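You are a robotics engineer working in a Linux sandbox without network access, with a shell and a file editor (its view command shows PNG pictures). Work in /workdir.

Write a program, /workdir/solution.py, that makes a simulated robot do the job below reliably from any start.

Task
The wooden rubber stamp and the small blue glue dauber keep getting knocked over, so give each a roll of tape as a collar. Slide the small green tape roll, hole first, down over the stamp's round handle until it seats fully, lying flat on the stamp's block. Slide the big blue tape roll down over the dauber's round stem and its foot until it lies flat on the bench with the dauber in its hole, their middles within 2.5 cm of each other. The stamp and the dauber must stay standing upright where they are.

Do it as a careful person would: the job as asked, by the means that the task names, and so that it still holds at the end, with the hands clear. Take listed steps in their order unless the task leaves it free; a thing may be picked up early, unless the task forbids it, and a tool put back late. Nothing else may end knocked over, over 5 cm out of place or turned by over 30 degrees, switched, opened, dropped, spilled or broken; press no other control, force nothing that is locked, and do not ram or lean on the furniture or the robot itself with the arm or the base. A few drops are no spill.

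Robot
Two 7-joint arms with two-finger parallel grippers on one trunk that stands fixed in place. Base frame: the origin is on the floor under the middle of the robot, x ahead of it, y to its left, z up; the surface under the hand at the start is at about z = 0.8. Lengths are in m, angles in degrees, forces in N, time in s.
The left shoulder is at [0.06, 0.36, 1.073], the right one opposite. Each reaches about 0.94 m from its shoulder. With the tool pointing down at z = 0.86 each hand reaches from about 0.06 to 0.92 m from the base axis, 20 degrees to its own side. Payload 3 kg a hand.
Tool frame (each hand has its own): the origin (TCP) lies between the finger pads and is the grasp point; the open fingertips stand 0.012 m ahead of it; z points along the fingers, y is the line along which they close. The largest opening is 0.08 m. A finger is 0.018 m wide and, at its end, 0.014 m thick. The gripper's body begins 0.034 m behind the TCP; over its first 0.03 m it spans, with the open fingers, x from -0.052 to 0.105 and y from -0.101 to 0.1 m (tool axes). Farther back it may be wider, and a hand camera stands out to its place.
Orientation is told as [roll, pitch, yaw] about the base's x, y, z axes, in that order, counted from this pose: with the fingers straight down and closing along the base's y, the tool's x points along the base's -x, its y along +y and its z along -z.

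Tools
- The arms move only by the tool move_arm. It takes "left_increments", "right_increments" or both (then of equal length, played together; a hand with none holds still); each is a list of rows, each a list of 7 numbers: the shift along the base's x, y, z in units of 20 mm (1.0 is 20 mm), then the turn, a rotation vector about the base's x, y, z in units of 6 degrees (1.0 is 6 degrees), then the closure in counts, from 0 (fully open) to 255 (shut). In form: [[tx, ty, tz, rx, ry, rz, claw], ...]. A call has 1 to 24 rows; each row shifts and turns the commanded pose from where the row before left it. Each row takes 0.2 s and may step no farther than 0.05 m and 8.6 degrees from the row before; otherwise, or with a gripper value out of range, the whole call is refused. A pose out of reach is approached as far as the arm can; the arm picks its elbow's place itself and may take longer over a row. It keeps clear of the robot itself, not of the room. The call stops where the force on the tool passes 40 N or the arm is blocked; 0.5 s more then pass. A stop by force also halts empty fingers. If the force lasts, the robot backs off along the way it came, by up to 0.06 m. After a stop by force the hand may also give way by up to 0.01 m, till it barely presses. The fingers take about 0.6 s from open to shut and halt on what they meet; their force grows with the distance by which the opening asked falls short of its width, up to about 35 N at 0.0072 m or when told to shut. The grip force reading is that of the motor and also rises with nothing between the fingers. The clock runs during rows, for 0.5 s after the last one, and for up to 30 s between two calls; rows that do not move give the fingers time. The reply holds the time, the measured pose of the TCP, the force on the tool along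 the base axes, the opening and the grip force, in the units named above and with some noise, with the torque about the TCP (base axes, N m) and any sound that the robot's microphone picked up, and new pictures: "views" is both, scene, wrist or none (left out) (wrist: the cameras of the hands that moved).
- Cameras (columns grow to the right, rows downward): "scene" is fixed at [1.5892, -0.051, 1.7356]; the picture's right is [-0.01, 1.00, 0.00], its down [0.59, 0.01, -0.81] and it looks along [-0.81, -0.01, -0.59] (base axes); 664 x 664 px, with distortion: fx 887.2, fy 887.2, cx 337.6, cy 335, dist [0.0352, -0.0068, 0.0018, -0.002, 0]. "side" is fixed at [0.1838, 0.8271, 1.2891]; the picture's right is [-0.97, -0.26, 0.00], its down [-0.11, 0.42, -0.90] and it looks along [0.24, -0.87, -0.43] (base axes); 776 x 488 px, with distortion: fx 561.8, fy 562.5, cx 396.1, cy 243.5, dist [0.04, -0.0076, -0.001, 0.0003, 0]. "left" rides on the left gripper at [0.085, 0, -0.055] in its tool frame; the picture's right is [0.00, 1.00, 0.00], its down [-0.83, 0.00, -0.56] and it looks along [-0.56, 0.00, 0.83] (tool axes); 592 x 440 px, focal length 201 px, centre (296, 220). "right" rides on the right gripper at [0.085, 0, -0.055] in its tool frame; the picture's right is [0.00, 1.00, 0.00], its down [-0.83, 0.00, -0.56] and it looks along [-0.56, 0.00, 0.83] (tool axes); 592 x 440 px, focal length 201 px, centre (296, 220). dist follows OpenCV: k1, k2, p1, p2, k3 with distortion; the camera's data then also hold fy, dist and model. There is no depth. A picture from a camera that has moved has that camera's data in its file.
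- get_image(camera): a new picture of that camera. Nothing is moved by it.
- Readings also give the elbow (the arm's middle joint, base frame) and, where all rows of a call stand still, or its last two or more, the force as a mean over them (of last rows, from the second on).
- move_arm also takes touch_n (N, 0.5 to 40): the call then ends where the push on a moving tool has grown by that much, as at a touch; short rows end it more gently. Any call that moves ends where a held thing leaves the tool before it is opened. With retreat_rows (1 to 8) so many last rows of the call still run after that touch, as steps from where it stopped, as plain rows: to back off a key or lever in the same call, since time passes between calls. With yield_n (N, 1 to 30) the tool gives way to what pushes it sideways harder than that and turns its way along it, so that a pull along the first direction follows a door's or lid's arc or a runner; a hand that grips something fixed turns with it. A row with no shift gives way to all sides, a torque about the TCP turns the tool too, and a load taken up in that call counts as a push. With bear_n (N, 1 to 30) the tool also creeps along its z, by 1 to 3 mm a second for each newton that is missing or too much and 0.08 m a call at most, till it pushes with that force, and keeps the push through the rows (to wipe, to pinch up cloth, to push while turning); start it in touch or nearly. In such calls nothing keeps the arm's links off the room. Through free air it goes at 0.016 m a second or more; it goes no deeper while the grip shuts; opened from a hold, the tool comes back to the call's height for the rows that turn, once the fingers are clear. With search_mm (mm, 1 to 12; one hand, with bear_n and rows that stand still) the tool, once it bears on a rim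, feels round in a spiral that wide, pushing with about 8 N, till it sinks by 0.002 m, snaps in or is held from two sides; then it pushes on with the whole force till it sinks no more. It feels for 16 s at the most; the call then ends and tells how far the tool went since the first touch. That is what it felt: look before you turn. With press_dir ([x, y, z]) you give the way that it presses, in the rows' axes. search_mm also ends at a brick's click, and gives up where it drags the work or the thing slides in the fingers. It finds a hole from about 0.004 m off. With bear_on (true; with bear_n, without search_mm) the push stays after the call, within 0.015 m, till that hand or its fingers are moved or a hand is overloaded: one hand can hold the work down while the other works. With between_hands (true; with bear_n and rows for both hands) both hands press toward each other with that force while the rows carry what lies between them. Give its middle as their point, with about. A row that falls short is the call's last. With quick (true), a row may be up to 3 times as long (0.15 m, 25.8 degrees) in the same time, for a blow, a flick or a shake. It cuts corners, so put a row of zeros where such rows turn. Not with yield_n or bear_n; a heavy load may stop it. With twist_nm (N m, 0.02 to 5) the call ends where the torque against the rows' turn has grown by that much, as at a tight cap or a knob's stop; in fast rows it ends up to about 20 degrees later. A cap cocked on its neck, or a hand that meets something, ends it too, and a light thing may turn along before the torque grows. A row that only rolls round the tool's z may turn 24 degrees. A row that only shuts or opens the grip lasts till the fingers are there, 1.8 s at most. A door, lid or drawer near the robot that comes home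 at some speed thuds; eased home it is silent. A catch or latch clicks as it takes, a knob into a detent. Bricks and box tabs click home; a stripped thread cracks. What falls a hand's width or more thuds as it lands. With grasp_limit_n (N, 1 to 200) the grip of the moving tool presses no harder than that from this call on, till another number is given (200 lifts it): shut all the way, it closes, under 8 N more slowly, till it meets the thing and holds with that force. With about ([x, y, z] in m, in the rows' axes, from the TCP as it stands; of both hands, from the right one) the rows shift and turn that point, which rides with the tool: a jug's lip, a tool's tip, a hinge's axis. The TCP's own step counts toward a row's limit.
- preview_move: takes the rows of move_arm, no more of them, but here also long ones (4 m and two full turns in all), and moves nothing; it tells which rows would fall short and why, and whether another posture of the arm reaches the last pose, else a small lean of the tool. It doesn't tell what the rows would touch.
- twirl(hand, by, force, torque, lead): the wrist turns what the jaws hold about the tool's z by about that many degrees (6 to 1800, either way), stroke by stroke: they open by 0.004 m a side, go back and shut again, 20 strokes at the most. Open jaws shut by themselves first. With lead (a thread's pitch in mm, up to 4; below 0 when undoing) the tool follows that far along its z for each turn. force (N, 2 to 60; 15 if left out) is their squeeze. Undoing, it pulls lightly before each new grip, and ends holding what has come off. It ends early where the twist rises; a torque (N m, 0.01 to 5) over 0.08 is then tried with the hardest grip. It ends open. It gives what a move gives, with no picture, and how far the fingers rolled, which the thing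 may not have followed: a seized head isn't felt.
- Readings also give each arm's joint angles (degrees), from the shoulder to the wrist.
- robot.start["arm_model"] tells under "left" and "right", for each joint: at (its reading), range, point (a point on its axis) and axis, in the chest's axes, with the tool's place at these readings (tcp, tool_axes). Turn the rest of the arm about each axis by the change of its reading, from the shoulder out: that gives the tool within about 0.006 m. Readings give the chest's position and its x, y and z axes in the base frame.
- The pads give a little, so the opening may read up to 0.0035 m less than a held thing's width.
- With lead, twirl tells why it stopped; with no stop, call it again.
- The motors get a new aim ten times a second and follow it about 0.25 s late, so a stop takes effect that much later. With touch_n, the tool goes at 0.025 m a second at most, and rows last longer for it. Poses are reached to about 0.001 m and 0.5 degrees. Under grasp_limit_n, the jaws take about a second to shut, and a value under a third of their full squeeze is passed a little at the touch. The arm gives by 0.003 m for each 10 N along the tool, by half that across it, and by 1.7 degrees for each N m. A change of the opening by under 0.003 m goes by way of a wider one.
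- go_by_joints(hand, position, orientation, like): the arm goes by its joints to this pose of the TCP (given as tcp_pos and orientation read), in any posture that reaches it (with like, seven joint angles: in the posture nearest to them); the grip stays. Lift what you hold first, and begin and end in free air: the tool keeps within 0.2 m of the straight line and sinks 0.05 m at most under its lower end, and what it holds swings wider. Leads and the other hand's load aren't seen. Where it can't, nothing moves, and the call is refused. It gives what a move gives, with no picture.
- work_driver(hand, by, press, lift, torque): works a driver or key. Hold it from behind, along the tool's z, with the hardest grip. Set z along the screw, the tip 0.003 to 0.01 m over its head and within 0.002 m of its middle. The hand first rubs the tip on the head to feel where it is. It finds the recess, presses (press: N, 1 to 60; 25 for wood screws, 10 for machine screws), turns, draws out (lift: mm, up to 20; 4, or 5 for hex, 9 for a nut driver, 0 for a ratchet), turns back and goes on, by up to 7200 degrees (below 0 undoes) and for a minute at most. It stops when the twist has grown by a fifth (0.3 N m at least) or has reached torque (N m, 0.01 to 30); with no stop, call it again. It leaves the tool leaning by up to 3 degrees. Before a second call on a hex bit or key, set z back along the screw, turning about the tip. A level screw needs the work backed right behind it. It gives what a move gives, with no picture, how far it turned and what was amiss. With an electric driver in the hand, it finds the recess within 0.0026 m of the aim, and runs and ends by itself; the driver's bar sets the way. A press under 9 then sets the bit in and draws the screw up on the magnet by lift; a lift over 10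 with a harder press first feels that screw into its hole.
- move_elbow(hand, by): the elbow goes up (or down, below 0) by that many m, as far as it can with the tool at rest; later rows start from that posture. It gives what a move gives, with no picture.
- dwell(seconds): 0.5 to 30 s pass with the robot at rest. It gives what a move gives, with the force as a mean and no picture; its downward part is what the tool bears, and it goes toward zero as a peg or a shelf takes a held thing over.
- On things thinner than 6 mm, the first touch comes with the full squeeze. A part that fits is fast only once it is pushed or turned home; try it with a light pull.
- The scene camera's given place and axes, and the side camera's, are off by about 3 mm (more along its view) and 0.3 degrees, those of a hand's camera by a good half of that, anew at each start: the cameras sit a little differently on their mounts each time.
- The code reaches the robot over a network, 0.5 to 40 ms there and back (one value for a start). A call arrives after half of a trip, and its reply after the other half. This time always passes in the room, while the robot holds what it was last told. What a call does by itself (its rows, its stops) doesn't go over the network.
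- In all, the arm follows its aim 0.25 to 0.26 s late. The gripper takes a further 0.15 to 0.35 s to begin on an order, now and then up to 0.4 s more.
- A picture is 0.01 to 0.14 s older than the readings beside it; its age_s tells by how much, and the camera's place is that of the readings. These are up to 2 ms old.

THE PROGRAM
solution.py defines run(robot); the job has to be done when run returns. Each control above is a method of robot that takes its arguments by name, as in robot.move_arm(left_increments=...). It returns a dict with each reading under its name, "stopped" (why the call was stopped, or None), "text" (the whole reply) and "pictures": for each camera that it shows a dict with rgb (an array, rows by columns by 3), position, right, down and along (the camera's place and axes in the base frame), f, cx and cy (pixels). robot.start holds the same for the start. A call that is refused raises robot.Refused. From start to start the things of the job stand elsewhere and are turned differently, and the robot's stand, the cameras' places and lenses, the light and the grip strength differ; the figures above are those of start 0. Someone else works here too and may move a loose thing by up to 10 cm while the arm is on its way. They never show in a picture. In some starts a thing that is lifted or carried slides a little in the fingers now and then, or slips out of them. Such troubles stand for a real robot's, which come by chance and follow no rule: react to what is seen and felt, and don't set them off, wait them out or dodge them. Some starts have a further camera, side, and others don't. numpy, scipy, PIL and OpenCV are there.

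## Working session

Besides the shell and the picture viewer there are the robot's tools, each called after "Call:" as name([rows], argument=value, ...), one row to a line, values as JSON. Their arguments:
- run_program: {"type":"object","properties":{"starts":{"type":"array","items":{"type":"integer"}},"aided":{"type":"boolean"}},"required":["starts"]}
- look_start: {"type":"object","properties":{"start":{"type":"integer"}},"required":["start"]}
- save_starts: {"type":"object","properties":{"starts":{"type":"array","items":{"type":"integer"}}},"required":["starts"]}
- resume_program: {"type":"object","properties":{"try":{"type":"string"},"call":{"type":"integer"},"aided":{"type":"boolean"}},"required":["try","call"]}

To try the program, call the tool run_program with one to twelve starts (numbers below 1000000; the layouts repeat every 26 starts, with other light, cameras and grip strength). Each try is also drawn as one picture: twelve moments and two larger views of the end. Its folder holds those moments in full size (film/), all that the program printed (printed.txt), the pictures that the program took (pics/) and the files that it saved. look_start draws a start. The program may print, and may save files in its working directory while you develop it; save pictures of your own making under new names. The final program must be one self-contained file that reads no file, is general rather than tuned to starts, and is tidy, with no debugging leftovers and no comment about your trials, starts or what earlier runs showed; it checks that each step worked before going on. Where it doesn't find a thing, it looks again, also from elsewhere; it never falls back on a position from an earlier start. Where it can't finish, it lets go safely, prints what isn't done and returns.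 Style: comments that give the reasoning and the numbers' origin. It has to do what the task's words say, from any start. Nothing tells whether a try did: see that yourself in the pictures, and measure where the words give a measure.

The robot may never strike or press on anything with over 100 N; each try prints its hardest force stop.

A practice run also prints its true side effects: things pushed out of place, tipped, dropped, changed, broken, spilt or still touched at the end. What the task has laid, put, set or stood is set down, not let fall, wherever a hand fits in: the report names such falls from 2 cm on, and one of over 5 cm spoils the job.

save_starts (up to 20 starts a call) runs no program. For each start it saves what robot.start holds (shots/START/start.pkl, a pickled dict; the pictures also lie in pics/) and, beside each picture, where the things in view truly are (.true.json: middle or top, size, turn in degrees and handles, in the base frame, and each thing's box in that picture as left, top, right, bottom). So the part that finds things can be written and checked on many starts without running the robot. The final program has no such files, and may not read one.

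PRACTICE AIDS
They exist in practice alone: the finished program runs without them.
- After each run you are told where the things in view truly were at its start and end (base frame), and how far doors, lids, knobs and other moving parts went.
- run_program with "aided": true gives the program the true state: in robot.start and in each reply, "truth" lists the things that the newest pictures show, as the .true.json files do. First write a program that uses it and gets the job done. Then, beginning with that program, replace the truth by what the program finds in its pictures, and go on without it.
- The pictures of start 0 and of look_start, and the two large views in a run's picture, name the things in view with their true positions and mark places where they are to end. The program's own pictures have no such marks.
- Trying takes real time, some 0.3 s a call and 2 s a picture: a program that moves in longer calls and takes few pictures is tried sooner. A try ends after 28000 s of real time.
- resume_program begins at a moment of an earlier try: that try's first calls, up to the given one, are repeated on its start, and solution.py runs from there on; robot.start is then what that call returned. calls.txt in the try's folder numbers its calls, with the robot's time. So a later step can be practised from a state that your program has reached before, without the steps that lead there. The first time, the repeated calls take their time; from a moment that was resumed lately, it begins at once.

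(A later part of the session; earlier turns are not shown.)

```bash
cd /workdir && wc -l src/*.py && cat src/a_head.py src/b_vision.py
```

```text
   67 src/a_head.py
  286 src/b_vision.py
  251 src/c_bench.py
  296 src/d_arm.py
  560 src/e_job.py
 1460 total
"""Collar the rubber stamp with the green tape roll, then the glue dauber with the blue one.

The program finds the bench and the four things by colour and outline, plans each grip and each
move against a model of the arms and of the bench's equipment, measures roll and peg once more
with the hand's camera, and lowers the roll by feel.  After every step it looks whether the step
worked, and if not it carries on from wherever the things then are.

Lengths are in metres and angles in degrees, in the robot's base frame unless a comment says
otherwise.  "Peg" is the stamp or the dauber.
"""
import copy
import itertools

import cv2
import numpy as np
from scipy.spatial.transform import Rotation

BENCH_Z = 0.8                       # the bench's top, from the task
UP = np.array([0.0, 0.0, 1.0])
HANDS = ("left", "right")


class Setback(Exception):
    """A step did not work; the text says what was seen or felt."""


def turn(axis, degrees):
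    return Rotation.from_euler(axis, degrees, degrees=True).as_matrix()


def norm(v):
    return np.linalg.norm(v, axis=-1)


def ramp(x, low, high):
    return np.clip((x - low) / (high - low), 0, 1)


def cheapest(options):
    """Of tuples that begin with their cost, the one with the least."""
    return min(options, key=lambda option: option[0])


def other_than(hand):
    return HANDS[hand == "left"]


class Pose:
    """A place p and a rotation matrix R."""

    def __init__(self, p, R=np.eye(3)):
        self.p, self.R = np.array(p, float), np.array(R, float)

    def __call__(self, points):
        return np.asarray(points) @ self.R.T + self.p

    def __mul__(self, other):
        return Pose(self(other.p), self.R @ other.R)

    def inverse(self):
        return Pose(-self.p @ self.R, self.R.T)

    @property
    def tilt(self):
        return np.degrees(np.arccos(np.clip(self.R[2, 2], -1, 1)))


# ---------------------------------------------------------------------------------------------
# The things.  Their sizes were measured on close pictures; each has its origin in the middle of
# its underside.
# ---------------------------------------------------------------------------------------------

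def turned_part(*profile):
    """Points on a convex solid of revolution, given as (radius, height) pairs."""
    angles = np.linspace(0, 2 * np.pi, 48, endpoint=False)
    return np.array([(r * np.cos(a), r * np.sin(a), z) for r, z in profile for a in angles])


def box_part(xs, ys, zs):
    return np.array(list(itertools.product(xs, ys, zs)), float)


class Thing:
    """parts are the convex pieces that have the thing's colour; radius and height bound it.
    A roll also has a hole, lined by a cardboard core of the outer radius core."""

    def __init__(self, name, colour, radius, height, parts=None, hole=0.0, core=0.0):
        self.name, self.colour, self.radius, self.height = name, colour, radius, height
        self.parts = parts or [turned_part((radius, 0), (radius, height))]
        self.hole, self.core = hole, core
        self.middle = UP * height / 2


GREEN = Thing("green tape roll", "green", 0.031, 0.019, hole=0.0175, core=0.0205)
BLUE = Thing("blue tape roll", "blue", 0.056, 0.025, hole=0.038, core=0.041)
BLOCK_TOP = 0.0165                  # of the stamp's block, where the green roll comes to lie
STAMP = Thing("rubber stamp", "wood", 0.034, 0.078, [
    box_part((-0.03, 0.03), (-0.0142, 0.0142), (0.005, BLOCK_TOP)),
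    turned_part((0.009, BLOCK_TOP), (0.0068, 0.034)),
    turned_part((0.0066, 0.036), (0.0144, 0.056), (0.0154, 0.061), (0.0153, 0.066),
                (0.0133, 0.0708), (0.0095, 0.0745), (0.0045, 0.0768))])
DAUBER = Thing("glue dauber", "blue", 0.025, 0.052, [
    box_part((-0.0195, 0.0195), (-0.0145, 0.0145), (0.009, 0.0135)),
    turned_part((0.0088, 0.0135), (0.0088, 0.049), (0.0063, 0.052))])


# ---------------------------------------------------------------------------------------------
# Seeing
# ---------------------------------------------------------------------------------------------

class View:
    """One picture with its camera, and for each pixel how surely it has each colour."""

    def __init__(self, camera, picture):
        self.camera = camera
        self.origin = np.array(picture["position"], float)
        self.axes = np.array([picture[k] for k in ("right", "down", "along")], float)
        self.focal = np.array([picture["f"], picture.get("fy") or picture["f"]], float)
        self.centre = np.array([picture["cx"], picture["cy"]]) - 0.5    # as an array index
        self.dist = picture.get("dist")
        self.rgb = cv2.GaussianBlur(np.asarray(picture["rgb"], np.float32), (0, 0), 0.6)
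        self.free = np.ones(self.rgb.shape[:2], np.float32)             # 0 where hidden
        # Ratios between the channels don't depend on the brightness (the 10 damps the grain in
        # the dark), and the grey bench and robot tell the colour cast.
        red, green, blue = np.log(self.rgb + 10).transpose(2, 0, 1)
        a, b = red - green, blue - green
        lit = (self.rgb[..., 1] > 40) & (self.rgb.max(axis=2) < 250)
        for limit in (0.2, 0.1):
            grey = lit & (abs(a) < limit) & (abs(b) < limit)
            if grey.any():
                a, b = a - np.median(a[grey]), b - np.median(b[grey])
        # Each ramp is centred about half way from grey to the measured (a, b): green tape
        # (-0.4, -0.35), blue tape and dauber (-0.25, 0.4), wood (0.2, -0.35), hose (0.8, 0).
        self.colour = {
            "green": ramp(np.minimum(-a, -b), 0.05, 0.15),
            "blue": ramp(b - a, 0.22, 0.38) * ramp(b, 0.08, 0.16) * ramp(-a, -0.02, 0.04),
            "wood": (ramp(a - b, 0.2, 0.36) * ramp(a, 0.04, 0.1) * ramp(-b - 0.4 * a, 0.02, 0.1)
                     * ramp(b, -0.95, -0.75)),
            "red": ramp(a, 0.2, 0.4) * ramp(a + b, 0.1, 0.3)}

    def distort(self, xy):
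        if self.dist is None:
            return xy
        k1, k2, p1, p2, k3 = self.dist
        x, y = xy[..., 0], xy[..., 1]
        r2 = np.minimum(x * x + y * y, 2)       # the polynomial folds back far outside the picture
        gain = 1 + r2 * (k1 + r2 * (k2 + r2 * k3))
        return np.stack([x * gain + 2 * p1 * x * y + p2 * (r2 + 2 * x * x),
                         y * gain + 2 * p2 * x * y + p1 * (r2 + 2 * y * y)], -1)

    def project(self, points):
        """The pixels of points, and the pixels per metre there (below 0 behind the camera)."""
        local = (np.asarray(points) - self.origin) @ self.axes.T
        ahead = local[..., 2] > 0.01
        depth = np.where(ahead, local[..., 2], -1)
        uv = self.distort(local[..., :2] / depth[..., None]) * self.focal + self.centre
        return np.where(ahead[..., None], np.clip(uv, -5000, 5000), -5000), self.focal[0] / depth

    def on_level(self, uv, z):
        """Where the rays of pixels come down to the height z (far away if they never do)."""
        xy = seen = (np.asarray(uv) - self.centre) / self.focal
        for _ in range(4):
            xy = xy + seen - self.distort(xy)
        rays = xy @ self.axes[:2] + self.axes[2]
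        return self.origin + rays * (z - self.origin[2]) / np.minimum(rays[..., 2:], -1e-4)

    def cover(self, points):
        """The pixels that a convex solid covers."""
        uv, scale = self.project(points)
        mask = np.zeros_like(self.free)
        if (scale > 0).all():
            cv2.fillConvexPoly(mask, cv2.convexHull(np.round(uv).astype(np.int32)), 1)
        return mask

    def past(self, thing, pose):
        """This view without what a roll's wall, or a peg's stem, hides (and 1.5 mm around it)."""
        hidden = self.cover(pose(thing.parts[-1]))
        if thing.hole:
            hidden -= np.minimum(*[self.cover(pose(turned_part((thing.hole, z))))
                                   for z in (0, thing.height)]) * hidden
        margin = 1 + 2 * int(np.ceil(0.0015 * abs(self.project(pose(thing.middle))[1])))
        view = copy.copy(self)
        view.free = self.free * (1 - cv2.dilate(hidden, np.ones((margin, margin))))
        return view


def sample(image, uv, outside=0):
    """The image's values at the pixels uv, of any shape (..., 2)."""
    uv = np.asarray(uv, np.float32)
    grid = uv.reshape(len(uv) if uv.ndim > 1 else 1, -1, 2)
    values = cv2.remap(image, grid, None, cv2.INTER_LINEAR, borderValue=outside)
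    return values.reshape(uv.shape[:-1] + image.shape[2:])


def crop(image, corner, size):
    shift = np.array([[1, 0, -corner[0]], [0, 1, -corner[1]]], float)
    return cv2.warpAffine(image, shift, (int(size[0]), int(size[1])), flags=cv2.INTER_NEAREST)


def polygons(view, thing, pose):
    """The thing's look as convex polygons: (corners on the thing, their pixels, sign), with the
    sign 1 for a coloured part and -1 for a roll's core and hole."""
    shapes = [(part, 1) for part in thing.parts]
    eye = pose.inverse()(view.origin)[2]
    if thing.core and not -0.005 < eye < thing.height + 0.005:
        shapes.append((turned_part((thing.core, thing.height if eye > 0 else 0)), -1))
    found = []
    for points, sign in shapes:
        uv, scale = view.project(pose(points))
        if scale.min() <= 0 or np.ptp(uv, axis=0).max() > 700:
            return []
        order = cv2.convexHull(uv.astype(np.float32), returnPoints=False).ravel()
        found.append((points[order], uv[order], sign))
    return found


def match(view, thing, pose, slide):
    """Slide the thing's silhouette by up to slide metres in the picture.  Gives the best score
    (the share of its colour inside, less that in a band around), the pose there, and the share
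    of the silhouette that is in view."""
    shapes = polygons(view, thing, pose)
    if not shapes:
        return 0.0, pose, 0.0
    middle = pose(thing.middle)
    at, scale = view.project(middle)
    band, reach = max(2, round(0.007 * scale)), int(np.ceil(slide * scale))
    pixels = np.vstack([uv for _, uv, _ in shapes])
    corner = np.floor(pixels.min(axis=0)).astype(int) - band
    size = np.ceil(pixels.max(axis=0)).astype(int) + band + 1 - corner
    inside = np.zeros(size[::-1], np.float32)
    for _, uv, sign in shapes:
        cv2.fillConvexPoly(inside, np.round((uv - corner) * 16).astype(np.int32), max(sign, 0),
                           shift=4)
    around = cv2.dilate(inside, cv2.getStructuringElement(cv2.MORPH_ELLIPSE, (2 * band + 1,) * 2))
    around -= inside
    free = crop(view.free, corner, size)
    in_view = float((inside * free).sum() / max(inside.sum(), 1))
    if in_view < 0.3:
        return 0.0, pose, 0.0
    stencil = free * (inside / (inside * free).sum() - around / max((around * free).sum(), 1))
    patch = crop(view.colour[thing.colour], corner - reach, size + 2 * reach)
    patch *= crop(view.free, corner - reach, size + 2 * reach)
    _, score, _, best = cv2.minMaxLoc(cv2.matchTemplate(patch, stencil, cv2.TM_CCORR))
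    moved = view.on_level(at + np.array(best) - reach, middle[2])
    return score, Pose(pose.p + moved - middle, pose.R), in_view


def glimpse(view, thing, pose):
    """For a thing of which little may be in view, the share of that little which has its colour.
    A sheen can grey the dauber's whole top, so colour within that top's radius counts too."""
    inner = np.vstack([0.6 * part + 0.4 * part.mean(axis=0) for part in thing.parts])
    uv, scale = view.project(pose(inner))
    span = 1 + 2 * round(0.008 * abs(scale).mean())
    near = cv2.dilate(view.colour[thing.colour] * view.free, np.ones((span, span)))
    colour = sample(near, uv)[sample(view.free, uv) > 0.99]
    return colour.mean() if len(colour) > len(inner) / 4 else 1.0


def outline(view, thing, pose):
    """Points on the thing that lie on the border of its colour in this view, with their pixels
    and the border's normals, which point away from the colour."""
    rims = []
    for points, uv, sign in polygons(view, thing, pose):
        points, uv = np.vstack([points, points[:1]]), np.vstack([uv, uv[:1]])
        sides = np.diff(uv, axis=0)
        normals = sides[:, ::-1] * [1, -1] / np.maximum(norm(sides), 1e-9)[:, None]
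        rims.append((points, uv, sign, normals, np.r_[0, np.cumsum(norm(sides))]))
    places, directions = [np.zeros((0, 3))], [np.zeros((0, 2))]
    for rim in rims:
        points, _, sign, normals, along = rim
        stations = np.arange(0.5, along[-1], max(2, along[-1] / 120))
        on_thing = np.stack([np.interp(stations, along, c) for c in points.T], -1)
        pixels = view.project(pose(on_thing))[0]
        keep = np.ones(len(stations), bool)
        for other in rims:
            if other is not rim and sign > 0 and other[2] > 0:      # covered by another part?
                keep &= ((pixels[:, None] - other[1][:-1]) * other[3]).sum(-1).max(axis=1) > 1
        places.append(on_thing[keep])
        directions.append(sign * normals[np.searchsorted(along, stations) - 1][keep])
    places = np.vstack(places)
    return places, view.project(pose(places))[0], np.vstack(directions)


def edges(view, thing, pose, reach):
    """For each outline point in view, the place within reach metres along its normal where the
    thing's colour ends.  Gives the points, these pixels, the normals and the steps' heights."""
    points, uv, normals = outline(view, thing, pose)
    if len(points):
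        around = uv[:, None] + normals[:, None] * np.array([-3, 0, 3])[:, None]
        keep = sample(view.free, around).min(axis=1) > 0.99
        points, uv, normals = points[keep], uv[keep], normals[keep]
    if not len(points):
        return points, uv, normals, np.zeros(0)
    span = max(3, np.ceil(reach * view.project(pose(thing.middle))[1]))
    offsets = np.arange(-span - 3, span + 3.1, 0.5)
    lines = uv[:, None] + normals[:, None] * offsets[:, None]
    colour = sample(view.colour[thing.colour], lines)
    step = cv2.filter2D(colour, -1, np.array([[1] * 4 + [0] * 5 + [-1] * 4]) / 4)
    step *= cv2.erode(sample(view.free, lines), np.ones((1, 13))) * (abs(offsets) <= span)
    rough = np.argmax(step - 0.3 * abs(offsets) / span, axis=1)
    # The colour finds the right edge, the steepest change of the raw picture its exact place.
    slope = norm(np.gradient(sample(view.rgb, lines), axis=1)) ** 4 + 1e-9
    slope *= abs(offsets - offsets[rough, None]) <= 2
    found = (slope * offsets).sum(axis=1) / slope.sum(axis=1)
    return points, uv + normals * found[:, None], normals, step[np.arange(len(step)), rough]


def fit(views, thing, pose, z_spread=0.003, tilt_spread=0.2, reach=0.008):
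    """Fit the thing's outline to its edges in the views, starting at pose, from whose height and
    tilt it may be off by about the spreads.  Gives the pose and the share of the outline in view
    that then lies on an edge (0 if too little of it is in view)."""
    middle, R = pose(thing.middle), pose.R
    stiffness = np.diag(np.r_[0.1, 0.1, z_spread, np.radians([tilt_spread] * 2 + [30])] ** -2)
    change, share = np.zeros(6), 0.0
    for width in np.geomspace(reach, 0.0015, 7):
        normal, pull, hits = stiffness.copy(), -stiffness @ change, []
        for view in views:
            points, found, normals, steps = edges(view, thing, pose, width)
            if not len(points):
                continue
            world = pose(points)
            uv, scale = view.project(world)
            miss = ((found - uv) * normals).sum(axis=1)
            by_shift = np.stack([((view.project(world + 1e-4 * axis)[0] - uv) * normals).sum(axis=1)
                                 for axis in np.eye(3)], -1) / 1e-4
            jacobian = np.hstack([by_shift, np.cross(world - pose(thing.middle), by_shift)])
            # Neighbours err alike, so an outline counts as 40 points that are good to a pixel.
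            weight = ramp(steps, 0.2, 0.6) / (1 + (miss / (0.5 + 0.3 * width * scale)) ** 2) ** 2
            weight *= min(1, 40 / len(points))
            normal += jacobian.T * weight @ jacobian
            pull += jacobian.T * weight @ miss
            hits.extend((steps > 0.3) & (abs(miss) < 1 + 0.001 * scale))
        if len(hits) < 12:
            return pose, 0.0
        change, share = change + np.linalg.solve(normal, pull), float(np.mean(hits))
        turned = Rotation.from_rotvec(change[3:]).as_matrix() @ R
        pose = Pose(middle + change[:3] - turned @ thing.middle, turned)
    return pose, share


def hide_hand(view, tool, opening):
    """Leave the fingers and the palm out of a hand camera's view (their sizes from the task and
    from these pictures, plus 2 mm for the play in the camera's mount)."""
    for side in (-1, 1):
        def slab(inner, outer, x, z):
            return box_part((-x, x), side * (opening / 2 + np.array([inner, outer])), [z])
        pad_root = slab(-0.003, 0.018, 0.012, -0.011)
        tip = np.vstack([slab(-0.003, 0.015, 0.012, 0.014), pad_root])
        back = np.vstack([pad_root, slab(0, 0.031, 0.014, -0.022), slab(0, 0.031, 0.014, -0.045)])
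        view.free *= (1 - view.cover(tool(tip))) * (1 - view.cover(tool(back)))
    view.free[365:] = 0
```

```bash
cd /workdir && cat src/c_bench.py
```

```text
# ---------------------------------------------------------------------------------------------
# The bench.  Its equipment is bolted down, so one plan of it, triangulated from pictures, serves
# once the bench has been found.  The plan has its origin on the bench's top under the press, x
# towards the back wall and y along the bench, away from the press.
# ---------------------------------------------------------------------------------------------

BENCH_TOP = ((-0.441, 0.415), (-0.237, 0.973), (-0.8, 0.0))
FIXED_BOXES = [                                             # spans in x, y and z
    ((0.40, 0.50), (-0.30, 0.98), (0, 1.0)),                # back wall
    ((0.068, 0.098), (0.049, 0.079), (0, 0.15)),            # the press's rear post,
    ((-0.098, -0.068), (-0.079, -0.049), (0, 0.15)),        # front post
    ((-0.036, 0.141), (-0.18, 0.044), (0, 0.065)),          # and table
    ((0.153, 0.285), (-0.14, 0.102), (0, 0.066)),           # the bins' legs
    ((0.161, 0.285), (-0.14, 0.102), (0, 0.10)),            # and the bins
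    ((-0.159, -0.099), (-0.03, -0.006), (0, 0.042)),        # the clamp's block,
    ((-0.159, -0.099), (-0.006, 0.03), (0, 0.005)),         # plate
    ((-0.15, -0.10), (-0.19, -0.09), (0, 0.005)),           # and feet
    ((-0.058, 0.42), (-0.33, -0.15), (0, 0.13)),            # the feeder
    ((-0.142, -0.03), (-0.33, -0.22), (0, 0.09)),           # and its hopper
    ((-0.172, -0.14), (-0.295, -0.265), (0, 1.0)),          # post at the bench's end
    ((-0.235, -0.19), (-0.325, -0.28), (-0.1, 1.0)),        # hanging cable
    ((-0.20, 0.42), (-1.2, -0.32), (-0.8, 1.0)),            # the machine beside the bench
    ((0.10, 0.19), (0.277, 0.58), (0, 0.048)),              # the valve box
    ((0.14, 0.185), (0.297, 0.56), (0, 0.112)),             # and its levers
    ((0.24, 0.40), (0.19, 0.97), (0, 0.08))]                # odds and ends along the wall
FIXED_RODS = [                                              # (from, to, radius)
    ((0, 0, 0.16), (0, 0, 0.30), 0.014),                    # the press's cylinder,
    ((0.089, 0.07, 0.159), (-0.089, -0.07, 0.159), 0.014),  # crossbar
    ((0, 0, 0.138), (0, 0, 0.155), 0.036),                  # and platen
    ((-0.124, -0.069, 0.031), (-0.126, -0.195, 0.032), 0.011),      # the clamp's cylinder,
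    ((-0.111, 0.016, 0), (-0.111, 0.016, 0.137), 0.007),            # air pipe
    ((-0.111, 0.016, 0.124), (-0.111, -0.10, 0.127), 0.006),        # and blue hoses
    ((-0.111, -0.071, 0.127), (-0.115, -0.093, 0.055), 0.005),
    ((-0.112, -0.09, 0.058), (-0.11, -0.19, 0.058), 0.011),
    ((-0.09, -0.105, 0.124), (-0.051, -0.11, 0.03), 0.015)]
RED_HOSE = np.array([                                       # 6 mm thick, and in the way
    (-0.007, 0.02, 0.274), (-0.019, 0.045, 0.274), (-0.021, 0.088, 0.269), (-0.022, 0.112, 0.257),
    (-0.021, 0.133, 0.23), (-0.021, 0.143, 0.195), (-0.021, 0.145, 0.163), (-0.018, 0.136, 0.101),
    (-0.015, 0.137, 0.077), (-0.008, 0.144, 0.05), (0.002, 0.153, 0.032), (0.017, 0.164, 0.019),
    (0.039, 0.182, 0.007), (0.072, 0.21, 0.003), (0.1, 0.227, 0.003), (0.187, 0.246, 0.004)])
LEVER_KNOBS = {"red": (0.165, 0.428, 0.09), "blue": (0.165, 0.488, 0.09),
               "green": (0.165, 0.548, 0.09)}
# The row of trays is loose and is found by itself.  Each entry is a middle, counted from that of
# the blue parts box, a size, and the colour seen from above; later entries lie in earlier ones.
TRAYS = [
    ((0, 0), (0.135, 0.25, 0.045), "blue"),
    ((0, -0.057), (0.095, 0.095, 0.04), "wood"), ((0, 0.057), (0.095, 0.095, 0.04), "wood"),
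    ((-0.005, 0.21), (0.125, 0.125, 0.018), "green"), ((-0.005, 0.21), (0.08, 0.08, 0.013), "wood"),
    ((-0.015, 0.35), (0.1, 0.1, 0.012), "wood"), ((-0.02, 0.485), (0.1, 0.1, 0.012), "wood"),
    ((0.123, 0.035), (0.085, 0.085, 0.03), None), ((0.12, 0.335), (0.07, 0.11, 0.03), "wood"),
    ((0.13, 0.475), (0.1, 0.1, 0.03), None)]
TRAYS_AT = np.array([-0.08, 0.355, 0.0])    # about where that row stands in the plan


def find_trays(views):
    """The pose of the row of trays, from a top view of the colours in centimetre cells."""
    cells = np.stack(np.meshgrid(np.arange(-0.4, 1.9, 0.01), np.arange(-1.4, 1.4, 0.01),
                                 BENCH_Z + 0.025, indexing="ij"), -1)[:, :, 0]
    pixels = [view.project(cells)[0] for view in views]
    seen = sum(sample(view.free, uv) for view, uv in zip(views, pixels)) + 0.5
    colours = ("blue", "green", "wood")
    tops = [sum(sample(view.colour[c] * view.free, uv) for view, uv in zip(views, pixels)) / seen
            for c in colours]
    half = 58
    window = np.stack(np.meshgrid(*[np.arange(-half, half + 1) * 0.01] * 2, indexing="ij"), -1)

    def best_at(yaw):
        local = window @ turn("z", yaw)[:2, :2]
        drawn = np.full(local.shape[:2], -1)
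        for middle, size, colour in TRAYS:
            if colour:
                drawn[(abs(local - middle) < np.array(size[:2]) / 2).all(-1)] = colours.index(colour)
        near = cv2.dilate(np.uint8(drawn >= 0), np.ones((7, 7))) > 0
        score = 0
        for index, top in enumerate(tops):
            inside, around = drawn == index, near & (drawn != index)
            stencil = np.float32(inside / inside.sum() - around / around.sum())
            score = score + cv2.matchTemplate(top, stencil, cv2.TM_CCORR) / len(tops)
        i, j = np.unravel_index(score.argmax(), score.shape)
        return score[i, j], yaw, *cells[i + half, j + half, :2]

    rough = max(best_at(yaw) for yaw in range(-90, 91, 6))[1]
    score, yaw, x, y = max(best_at(rough + change) for change in range(-4, 5))
    return Pose([x, y, BENCH_Z], turn("z", yaw)), score


def find_plan(views, trays):
    """The pose of the bench's plan: near where the trays put it, the one that lays the red hose
    and the valves' knobs on small marks of their colours in the pictures."""
    hose = np.vstack([np.linspace(a, b, 4, endpoint=False) for a, b in zip(RED_HOSE, RED_HOSE[1:])])
    marks = [("red", hose, 1.0)] + [(colour, [at], 0.15) for colour, at in LEVER_KNOBS.items()]
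    gaps = {}
    for view, colour in itertools.product(views, LEVER_KNOBS):
        small = cv2.morphologyEx(view.colour[colour], cv2.MORPH_TOPHAT, np.ones((21, 21)))
        gaps[view, colour] = cv2.distanceTransform(np.uint8(small < 0.3), cv2.DIST_L2, 3)
    plan = trays * Pose(-TRAYS_AT)
    for step, counts in ((0.008, (5, 10, 4)), (0.003, (4, 4, 4)), (0.001, (4, 4, 4))):
        trials = [plan * Pose([i * step, j * step, 0], turn("z", k * step * 150))
                  for i, j, k in itertools.product(*[range(-n, n + 1) for n in counts])]
        score = 0
        for colour, points, weight in marks:
            points = np.array([trial(points) for trial in trials])
            for view in views:
                uv, scale = view.project(points)
                gap = sample(gaps[view, colour], uv, 1e6) / abs(scale)
                score = score + weight * ramp(gap, 0.008 + step, 0).mean(axis=1)
        plan = trials[int(np.argmax(score))]
    return plan, score.max()


class Solid:
    """A box of these half sizes, or if round a cylinder along the pose's z."""

    def __init__(self, pose, half, round=False):
        self.pose, self.half, self.corner = pose, np.array(half), half[0] if round else 0.0

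    def distance(self, points):
        x, y, z = np.moveaxis(abs((points - self.pose.p) @ self.pose.R) - self.half, -1, 0)

        def beyond(a, b):
            return np.where((a > 0) & (b > 0), np.sqrt(a * a + b * b), np.maximum(a, b))
        return beyond(beyond(x + self.corner, y + self.corner) - self.corner, z)


def upright_on(axis):
    """The least rotation that takes z to the axis or its opposite, whichever points upward."""
    axis = axis / norm(axis) * (1 if axis[2] >= 0 else -1)
    return Rotation.from_quat([*np.cross(UP, axis), 1 + axis[2]]).as_matrix()


def unspun(roll, pose, like):
    """A roll is the same however it is spun or flipped: its pose that is nearest the rotation like."""
    R = like @ upright_on(like.T @ pose.R[:, 2])
    return Pose(pose(roll.middle) - R @ roll.middle, R)


def box(frame, spans):
    return Solid(frame * Pose(np.mean(spans, axis=1)), np.ptp(spans, axis=1) / 2)


def rod(a, b, radius):
    return Solid(Pose((a + b) / 2, upright_on(b - a)), (radius, radius, norm(b - a) / 2), True)


def solids_of(thing, pose, margin):
    """The thing as an obstacle; a peg is its stem and its foot, down to the bench."""
    stem = rod(pose.p, pose(UP * (thing.height + margin)), thing.parts[-1][:, 0].max() + margin)
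    x, y, z = thing.parts[0].max(axis=0) + margin
    return [stem] if thing.hole else [stem, box(pose, ((-x, x), (-y, y), (0, z)))]


def distance(solids, points):
    nearest = np.ones(np.shape(points)[:-1])
    for solid in solids:
        nearest = np.minimum(nearest, solid.distance(points))
    return nearest


class Bench:
    """Where the bench is, and what stands on it apart from the four things."""

    def __init__(self, plan, trays):
        self.plan, self.trays = plan, trays
        self.top = box(plan, BENCH_TOP)
        self.clutter = [box(plan, spans) for spans in FIXED_BOXES]
        self.clutter += [rod(plan(a), plan(b), radius) for a, b, radius in FIXED_RODS]
        self.clutter += [rod(plan(a), plan(b), 0.003) for a, b in zip(RED_HOSE, RED_HOSE[1:])]
        self.clutter += [Solid(trays * Pose([*middle, size[2] / 2]), np.array(size) / 2, not colour)
                         for middle, size, colour in TRAYS]

    def inward(self, points):
        """How far inside the bench's edge the points are, seen from above."""
        return (self.top.half - abs(self.top.pose.inverse()(points)))[..., :2].min(axis=-1)


def sightings(view, thing, bench, attitudes):
    """The best few poses of the thing in one view, with their scores.  attitudes lists the ways
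    in which it may lie, each as its rotation and the height of its middle."""
    marked = (view.colour[thing.colour] * view.free)[::2, ::2] > 0.6
    pixels, found = np.argwhere(marked)[:, ::-1] * 2.0, []
    for R, height in attitudes:
        # Within a cell of 4 cm a thing looks much the same, so one silhouette slides over it.
        places = view.on_level(pixels, height)
        places = places[bench.inward(places) > -0.02, :2] / 0.04
        cells = np.unique(np.round(places * 2), axis=0) / 2
        for cell in np.unique(np.vstack([np.floor(cells), np.ceil(cells)]), axis=0):
            pose = Pose(np.r_[cell * 0.04, height] - R @ thing.middle, R)
            score, pose, in_view = match(view, thing, pose, 0.03)
            found.append((score * min(1, 0.4 + in_view), pose))
    best = []
    for score, pose in sorted(found, key=lambda entry: -entry[0]):
        middle = pose(thing.middle)
        if score < 0.3 or len(best) == 5:
            break
        if (all(norm(middle - other(thing.middle)) > 0.025 for other in best)
                and bench.inward(middle) > 0 and distance(bench.clutter, middle) > 0):
            best.append(pose)
    return best


def standing(thing):
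    """The attitudes of a thing that stands upright, or lies flat, on the bench."""
    return [(turn("z", yaw), BENCH_Z + thing.height / 2)
            for yaw in ([0] if thing.hole else range(0, 180, 30))]


def tumbled(roll):
    """The attitudes of a roll that has fallen: flat on something, leaning, or on its edge."""
    attitudes = [(np.eye(3), BENCH_Z + roll.height / 2 + z) for z in (0.02, 0.045)]
    for tilt, yaws in ((25, range(0, 360, 60)), (55, range(0, 360, 45)), (90, range(0, 180, 20))):
        sine, cosine = np.sin(np.radians(tilt)), np.cos(np.radians(tilt))
        height = BENCH_Z + roll.radius * sine + roll.height / 2 * cosine
        attitudes += [(turn("ZY", (yaw, tilt)), height) for yaw in yaws]
    return attitudes


def confirm(view, thing, pose, slide):
    """The thing's exact pose near the given one, and how well the view bears it out.  A thing in
    plain view scores 0.6 to 0.95; other things of its colour seldom reach 0.35."""
    score, pose, in_view = match(view, thing, pose, slide)
    if score < 0.2:
        return pose, 0.0
    # A roll's outline tells its height and tilt once its radius spans some 20 pixels.
    large = view.project(pose.p)[1] * thing.radius > 20
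    if thing.hole and (large or pose.tilt > 10):
        pose, share = fit([view], thing, pose, 0.02 if large else 0.004, 20)
    else:
        pose, share = fit([view], thing, pose, 0.001)
    score, _, in_view = match(view, thing, pose, 0)
    return pose, score * share * min(1, 0.3 + in_view)


def find(views, thing, bench, attitudes, last=None):
    """The likeliest pose of the thing (or None), scored by the best view and half the next.  Far
    from its last known pose, a likeness is more probably something else."""
    found = [(None, 0.0)]
    for view in views:
        for pose in sightings(view, thing, bench, attitudes):
            pose, score = confirm(view, thing, pose, 0)
            if score < 0.2 or distance(bench.clutter, pose(UP * 0.008)) < -0.008 * bool(thing.hole):
                continue
            votes = [(view, pose, score)] + [(other, *confirm(other, thing, pose, 0.015))
                                             for other in views if other is not view]
            scores = sorted([score for _, _, score in votes] + [0])
            _, pose, _ = max((vote for vote in votes if vote[2] > 0.75 * scores[-1]),
                             key=lambda vote: vote[0].project(vote[1].p)[1])      # the closest view
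            astray = ramp(norm(pose.p - last.p), 0.15, 0.4) if last else 0
            found.append((pose, scores[-1] + 0.5 * scores[-2] - 0.2 * astray))
    return max(found, key=lambda entry: entry[1])
```

```bash
cd /workdir && cat src/d_arm.py
```

```text
# ---------------------------------------------------------------------------------------------
# The arms.  A "stance" is a pose of the tool as (x, y, z, yaw, bank, lean): the hand is turned
# about the vertical by yaw, and leans towards that heading by lean, which keeps the fingers'
# closing line level and the camera on top; bank tilts that line.  The yaw is not wrapped, so that
# a straight way between two stances never takes the last joint through its stop.
# ---------------------------------------------------------------------------------------------

POINTING_DOWN = np.diag([-1.0, 1.0, -1.0])
OUTWARD = {"left": 1, "right": -1}
WIDE_OPEN = 0.08


def tool_axes(stances):
    turned = turn("ZXY", stances.reshape(-1, 6)[:, 3:])
    return turned.reshape(*stances.shape[:-1], 3, 3) @ POINTING_DOWN


def pose_of(stance):
    return Pose(stance[:3], tool_axes(stance))


def stance_of(pose, near_yaw):
    yaw, bank, lean = Rotation.from_matrix(pose.R @ POINTING_DOWN).as_euler("ZXY", degrees=True)
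    return np.r_[pose.p, near_yaw + (yaw - near_yaw + 180) % 360 - 180, bank, lean]


def shifted(stance, by):
    return stance + np.r_[by, 0, 0, 0]


def heading(yaw):
    angle = np.radians(yaw)
    return np.stack([np.cos(angle), np.sin(angle), 0 * angle], axis=-1)


def hand_balls(hand, opening):
    """Balls (x, y, z, radius) in the tool frame that fill the hand, as the pictures show it."""
    finger = [(0.005, 0.007), (0.01, 0.007), (0.012, -0.002), (0.0155, -0.011), (0.019, -0.02),
              (0.021, -0.029)]                  # (out from the pad, z): the tip, then its back
    balls = [(x, side * (opening / 2 + y), z, 0.005)
             for side in (-1, 1) for x in (-0.005, 0.005) for y, z in finger]
    balls += [(0, y, z, r) for z, r, width in (                                     # palm
        (-0.053, 0.021, 0.082), (-0.078, 0.028, 0.075), (-0.105, 0.022, 0.08))
        for y in np.linspace(-width, width, 9)]
    balls += [(-0.036, 0, -0.056, 0.022), (-0.036, 0, -0.075, 0.022),               # box on it
              (0.091, 0, -0.064, 0.021), (0.06, 0, -0.08, 0.01), (0.04, 0, -0.09, 0.01),  # camera
              (0, 0, -0.13, 0.047), (0, OUTWARD[hand] * 0.06, -0.125, 0.033),       # wrist
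              (0, 0, -0.17, 0.048), (0, 0, -0.21, 0.05), (0, 0, -0.255, 0.055)]
    return np.array(balls)


def roll_balls(roll, pose):
    """Balls along the wall of a roll that has this pose in the tool frame."""
    r = roll.height / 2
    return np.c_[pose(turned_part((roll.radius - r, r))[::4]), np.full(12, r + 0.002)]


class Arm:
    """Foretells how an arm will stand along a way.  The robot takes the least change of its
    joints for each small step, and so does this."""

    def __init__(self, hand, start):
        model = start["arm_model"][hand]
        chest = Pose(start["chest position"], np.transpose(start["chest axes"]))
        self.hand = hand
        self.points, self.axes = chest(model["point"]), np.array(model["axis"]) @ chest.R.T
        self.tool = chest * Pose(model["tcp"], np.transpose(model["tool_axes"]))
        self.zero = np.radians(model["at"])
        self.low, self.high = np.radians(model["range"]).T
        self.low[3] = np.radians(36)        # at 27 degrees the arm is stretched straight
        self.shoulder = self.points[0]

    def yaws(self, place, step):
        """The yaws that the last joint's range leaves the hand over a place."""
        x, y, _ = place - self.shoulder
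        return np.degrees(np.arctan2(y, x)) - OUTWARD[self.hand] * np.arange(-120, 211, step)

    def forward(self, joints):
        """For each row of joint angles, the joints' points and axes and the tool's pose."""
        R, t, points, axes = np.eye(3), np.zeros((len(joints), 3)), [], []
        for point, axis, angles in zip(self.points, self.axes, (joints - self.zero).T):
            points.append(R @ point + t)
            R = R @ Rotation.from_rotvec(np.outer(angles, axis)).as_matrix()
            axes.append(R @ axis)
            t = points[-1] - R @ point
        return np.stack(points, 1), np.stack(axes, 1), R @ self.tool.p + t, R @ self.tool.R

    def follow(self, joints, ways):
        """The joint angles along ways (way, step, stance), and by how much each step is missed."""
        joints = np.broadcast_to(joints, (len(ways), 7))
        path, misses = [], []
        for stances in ways.transpose(1, 0, 2):
            wanted = tool_axes(stances)
            for _ in range(3):
                points, axes, p, R = self.forward(joints)
                twist = Rotation.from_matrix(wanted @ R.transpose(0, 2, 1)).as_rotvec()
                error = np.hstack([stances[:, :3] - p, 0.2 * twist])
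                columns = np.dstack([np.cross(axes, p[:, None] - points), 0.2 * axes])
                gram = columns.transpose(0, 2, 1) @ columns + 2e-5 * np.eye(6)
                change = (columns @ np.linalg.solve(gram, error[..., None]))[..., 0]
                joints = np.clip(joints + np.clip(change, -0.3, 0.3), self.low, self.high)
            path.append(joints)
            misses.append(norm(error))
        return np.stack(path, 1), np.stack(misses, 1)

    def balls(self, joints, on_tool):
        """Centres (..., ball, 3) and radii of the balls on_tool, and of those of the forearm."""
        points, axes, p, R = self.forward(joints.reshape(-1, 7))
        # Each is (back along the forearm, out to the side on which it bulges, share of the way to
        # the hand's axis, radius).  The two arms count these joints in opposite senses.
        forearm = np.array([(0, 0, 0.5, 0.052), (0, 0, 0, 0.058), (0, 0.04, 0, 0.058),
                            (0, 0.078, 0, 0.058), (0.06, 0.085, 0, 0.045), (0.12, 0.075, 0, 0.042),
                            (0.18, 0.045, 0, 0.05), (0.24, 0, 0, 0.06), (0.31, 0, 0, 0.06)])
        wrist, sense = points[:, 4], OUTWARD[self.hand]
        spans = np.stack([sense * axes[:, 4], -sense * axes[:, 5], p - 0.21 * R[:, :, 2] - wrist], 1)
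        centres = np.hstack([p[:, None] + on_tool[:, :3] @ R.transpose(0, 2, 1),
                             wrist[:, None] + forearm[:, :3] @ spans, points[:, 3:4]])
        # The force sensor doesn't feel what the forearm meets, so that keeps 8 mm farther off.
        radii = np.r_[on_tool[:, 3], forearm[:, 3] + 0.008, 0.1]
        return centres.reshape(*joints.shape[:-1], -1, 3), radii


IMPOSSIBLE = 100.0                  # a way that costs this much is not taken
PLAN_ERROR = 0.005                  # by so much the bench's plan may be off, once it is found


class Planner:
    """Rates and finds ways for one arm, from the stance and the joint angles that it has.  snags
    are the stances in which its hand has met something that the plan of the bench doesn't show."""

    def __init__(self, arm, stance, joints, bench, obstacles, snags=()):
        self.arm, self.stance, self.joints = arm, stance, joints
        self.bench, self.obstacles, self.snags = bench, bench.clutter + obstacles, snags

    def drop_risk(self, places):
        """How bad it would be to lose a roll at these places: 1 over other things, 5 beyond the
        bench's edge, and more from higher up than the stamp asks for."""
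        below = places * [1, 1, 0] + UP * (BENCH_Z + 0.01)
        return (ramp(distance(self.obstacles, below), 0.08, 0.03)
                + 5 * ramp(self.bench.inward(below), 0.12, 0.0) ** 2
                + 8 * np.maximum(places[..., 2] - BENCH_Z - 0.1, 0))

    def rate(self, ways, on_tool, joints=None):
        """For each way its cost, its clearance at each step and the joint angles at its end."""
        path, misses = self.arm.follow(self.joints if joints is None else joints, ways)
        centres, radii = self.arm.balls(path, on_tool)
        # The height of the bench's top is known exactly, so a third of the clearance does there.
        clearance = np.minimum(distance(self.obstacles, centres) - radii,
                               3 * (self.bench.top.distance(centres) - radii) + 0.008).min(axis=-1)
        tight = np.maximum(1 - clearance / 0.03, 0) ** 2
        slack = np.degrees(np.minimum(path - self.arm.low, self.arm.high - path)).min(axis=-1)
        strain = ramp(slack, 20, 0) ** 2
        least = clearance[:, 1:].min(axis=1)
        cost = 6 * tight.max(axis=1) + 6 * tight.mean(axis=1) + 3 * strain.max(axis=1)
        cost += 0.15 * norm(np.diff(path, axis=1)).sum(axis=1) + 100 * misses.max(axis=1)
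        cost += 40 * ramp(least, PLAN_ERROR, -PLAN_ERROR)
        if self.snags:
            apart = norm((ways[:, :, None] - self.snags) / [0.05, 0.05, 0.05, 15, 15, 15])
            cost += 30 * np.minimum(ramp(apart, 1, 0).sum(axis=2), 1).mean(axis=1)
        # A way that begins too close to something may lead away from it, but no closer.
        blocked = least < np.clip(clearance[:, 0] - 0.001, -0.02, -PLAN_ERROR)
        return cost + IMPOSSIBLE * (blocked | (misses.max(axis=1) > 0.002)), clearance, path[:, -1]

    def rate_visits(self, visits, on_tool):
        """Rate short ways that begin elsewhere, as the arm would stand after going straight
        there; what it would meet on the way there is left to route."""
        visits = np.array(visits)
        lead, misses = self.arm.follow(self.joints, np.linspace(self.stance, visits[:, 0], 14, axis=1))
        cost, clearance, _ = self.rate(visits, on_tool, lead[:, -1])
        cost += 0.15 * norm(np.diff(lead, axis=1)).sum(axis=1) + 3 * (misses.max(axis=1) > 0.002)
        return cost + IMPOSSIBLE * (clearance.min(axis=1) < -PLAN_ERROR)

    def route(self, goal, on_tool, held=None):
        """A way to the goal, and its cost: a Bezier curve, whose two inner control points are
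        improved by random trials.  A held roll is kept low and over bare bench if that is cheap."""
        s = np.linspace(0, 1, 30)[:, None]
        weights = np.hstack([(1 - s) ** 3, 3 * s * (1 - s) ** 2, 3 * s * s * (1 - s), s ** 3])
        ends = np.array([self.stance, self.stance, goal, goal])
        trials = np.zeros((25, 4, 6))
        trials[:, 1:3, 2] = list(itertools.product((0, 0.04, 0.1, 0.2, 0.35), repeat=2))
        spread = np.outer([0, 1, 1, 0], [0.12, 0.12, 0.08, 50, 0, 25])
        random = np.random.default_rng(0)
        for attempt in range(14):
            ways = weights @ (ends + trials)
            cost, clearance, _ = self.rate(ways, on_tool)
            steps = norm(np.diff(ways[..., :3], axis=1))
            cost += 2 * steps.sum(axis=1)
            if held:
                risk = self.drop_risk(ways[..., :3] + tool_axes(ways) @ held.p)
                cost += 6 * (risk[:, 1:] * steps).sum(axis=1)
            best = np.argmin(cost)
            # Good enough is as much room as at its ends or 3 cm, after a long search half that.
            enough = min(0.03 if attempt < 7 else 0.015, *clearance[best, [0, -1]]) - 0.003
            if (cost[best] < IMPOSSIBLE and clearance[best].min() > enough
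                    and attempt >= (5 if held else 0)):
                break
            scales = np.r_[0, random.uniform(0.1, 1, 39)][:, None, None]
            trials = trials[best] + scales * spread * random.standard_normal((40, 4, 6))
        return ways[best], cost[best]


# ---------------------------------------------------------------------------------------------
# Grips
# ---------------------------------------------------------------------------------------------

class Grip:
    """A way to hold a roll: the hand's pose on it, counted from pointing down, and the width
    between the pads.  Since rolls are round, the yaw is free both at the pick and over the peg.
    The roll is let go early by so much above its seat; rest is the bench as the roll has it under
    itself when it is put down."""

    def __init__(self, roll, hand, pose, width, cost, early=0.0, rest=Pose(np.zeros(3))):
        self.roll, self.hand, self.tool = roll, hand, Pose(pose.p, pose.R @ POINTING_DOWN)
        self.width, self.cost, self.early, self.rest = width, cost, early, rest
        self.held = self.tool.inverse()             # the roll's pose in the tool frame
        self.opening = min(WIDE_OPEN, width + 0.024)
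        self.loose = width + 0.008                  # to let go: the fingers don't reach the peg

    def stance(self, lying, yaw):
        """The stance in which this grip takes a roll that has the pose lying."""
        return stance_of(lying * Pose(np.zeros(3), turn("z", yaw)) * self.tool, yaw)

    def bite(self, held):
        """How much of the height of a roll that sits so in the hand lies between the pads."""
        x, _, z = held(np.outer(np.linspace(0, self.roll.height, 25), UP)).T
        return self.roll.height * np.mean((abs(x) < 0.011) & (z < 0.012))

    def pick_way(self, lying, yaw):
        """Straight down onto the roll, from 8 cm higher, where the camera sees all of it."""
        low = self.stance(lying, yaw)
        return np.linspace(shifted(low, 0.08 * UP), low, 6)


def grips_for(roll, hand, tilt):
    """The grips on a roll that lies with this tilt.  They are high on it, since the palm is 34 mm
    behind the TCP and must stay off the peg's top.  Those of the cost IMPOSSIBLE can't put the
    roll on, and only serve to fetch it out of a corner and lay it flat."""
    if tilt < 60 and 2 * roll.radius < WIDE_OPEN:
        # Across the diameter.  Leaning by 45 degrees takes the palm aside and lets the roll go all
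        # the way down; a more upright hand has to let it go a few millimetres early.
        for lean in (55, 45, 40, 35, 25, 12, 0, -12):
            pose = Pose([0.003 * lean / 45, 0, 0.022 - 0.004 * abs(lean) / 45], turn("y", lean))
            yield Grip(roll, hand, pose, 2 * roll.radius, abs(45 - lean) / 20, 0.009 * (lean < 35))
    if tilt < 60:
        # By the wall, which upright fingers hold best.  In the green roll's hole a finger leaves
        # no room for the stamp.
        for lean, side in itertools.product((0, 15, 30, 45, -12), (-1, 1)):
            place = [0, side * (roll.radius + roll.hole) / 2, roll.height - 0.0025]
            yield Grip(roll, hand, Pose(place, turn("y", lean)), roll.radius - roll.hole,
                       abs(lean) / 6 if roll is BLUE else IMPOSSIBLE)
    if tilt > 40:
        # By the two faces.  Set on its rim at 55 degrees, where 73 would balance, it lies down.
        for lean, side in itertools.product((0, -30, 30), (-1, 1)):
            place = [roll.radius - 0.005, 0, roll.height / 2]
            yield Grip(roll, hand, Pose(place, turn("YZY", (90, 90 * side, lean))), roll.height,
                       IMPOSSIBLE, rest=Pose([-roll.radius, 0, 0], turn("y", 55)))


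PAST_ROLL = 0.04                    # a peg this far from a held roll's rim is in full view


def seat_of(peg):
    return BLOCK_TOP if peg is STAMP else 0.0


def carrying(held, place, yaw):
    """The stance of this yaw that has the held roll level, its underside's middle at place."""
    R = upright_on(POINTING_DOWN @ held.R[:, 2]).T @ POINTING_DOWN
    R = turn("z", yaw - stance_of(Pose(place, R), 0)[3]) @ R
    return stance_of(Pose(place - R @ held.p, R), yaw)


def collar_way(roll, held, peg, stands, yaw, gap):
    """The stances that take a roll from 2 cm above its peg down to gap above its seat."""
    # The blue roll's hole also holds a finger.  Set 7 mm off the middle, the dauber's foot has
    # at least 5 mm of room both to that finger and to the far wall.
    to_hand = carrying(held, stands.p, yaw)[:3] - stands.p
    aside = 0.007 * np.r_[to_hand[:2], 0] / norm(to_hand[:2]) if roll is BLUE else 0
    low = carrying(held, stands.p + aside, yaw)
    return np.linspace(shifted(low, UP * (peg.height + 0.02)),
                       shifted(low, UP * (seat_of(peg) + gap)), 7)


def lookouts(roll, above):
    """Stances near the one above a peg from which the camera sees the peg past the roll, with
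    their costs.  The best has the hand turned as it will be there, so that the camera's error is
    the same; the others are for cramped places."""
    options = []
    for swing, lean, lift in itertools.product((0, -15, 15, -30, 30, -50, 50),
                                               (max(above[5], 0), 10), (0, 0.04)):
        aside = heading(above[3] + swing) * (roll.radius + PAST_ROLL)
        stance = np.r_[above[:3] + aside + lift * UP, above[3] + swing, above[4], lean]
        options.append((abs(swing) / 4 + abs(lean - above[5]) / 10 + 40 * lift, stance))
    return options
```

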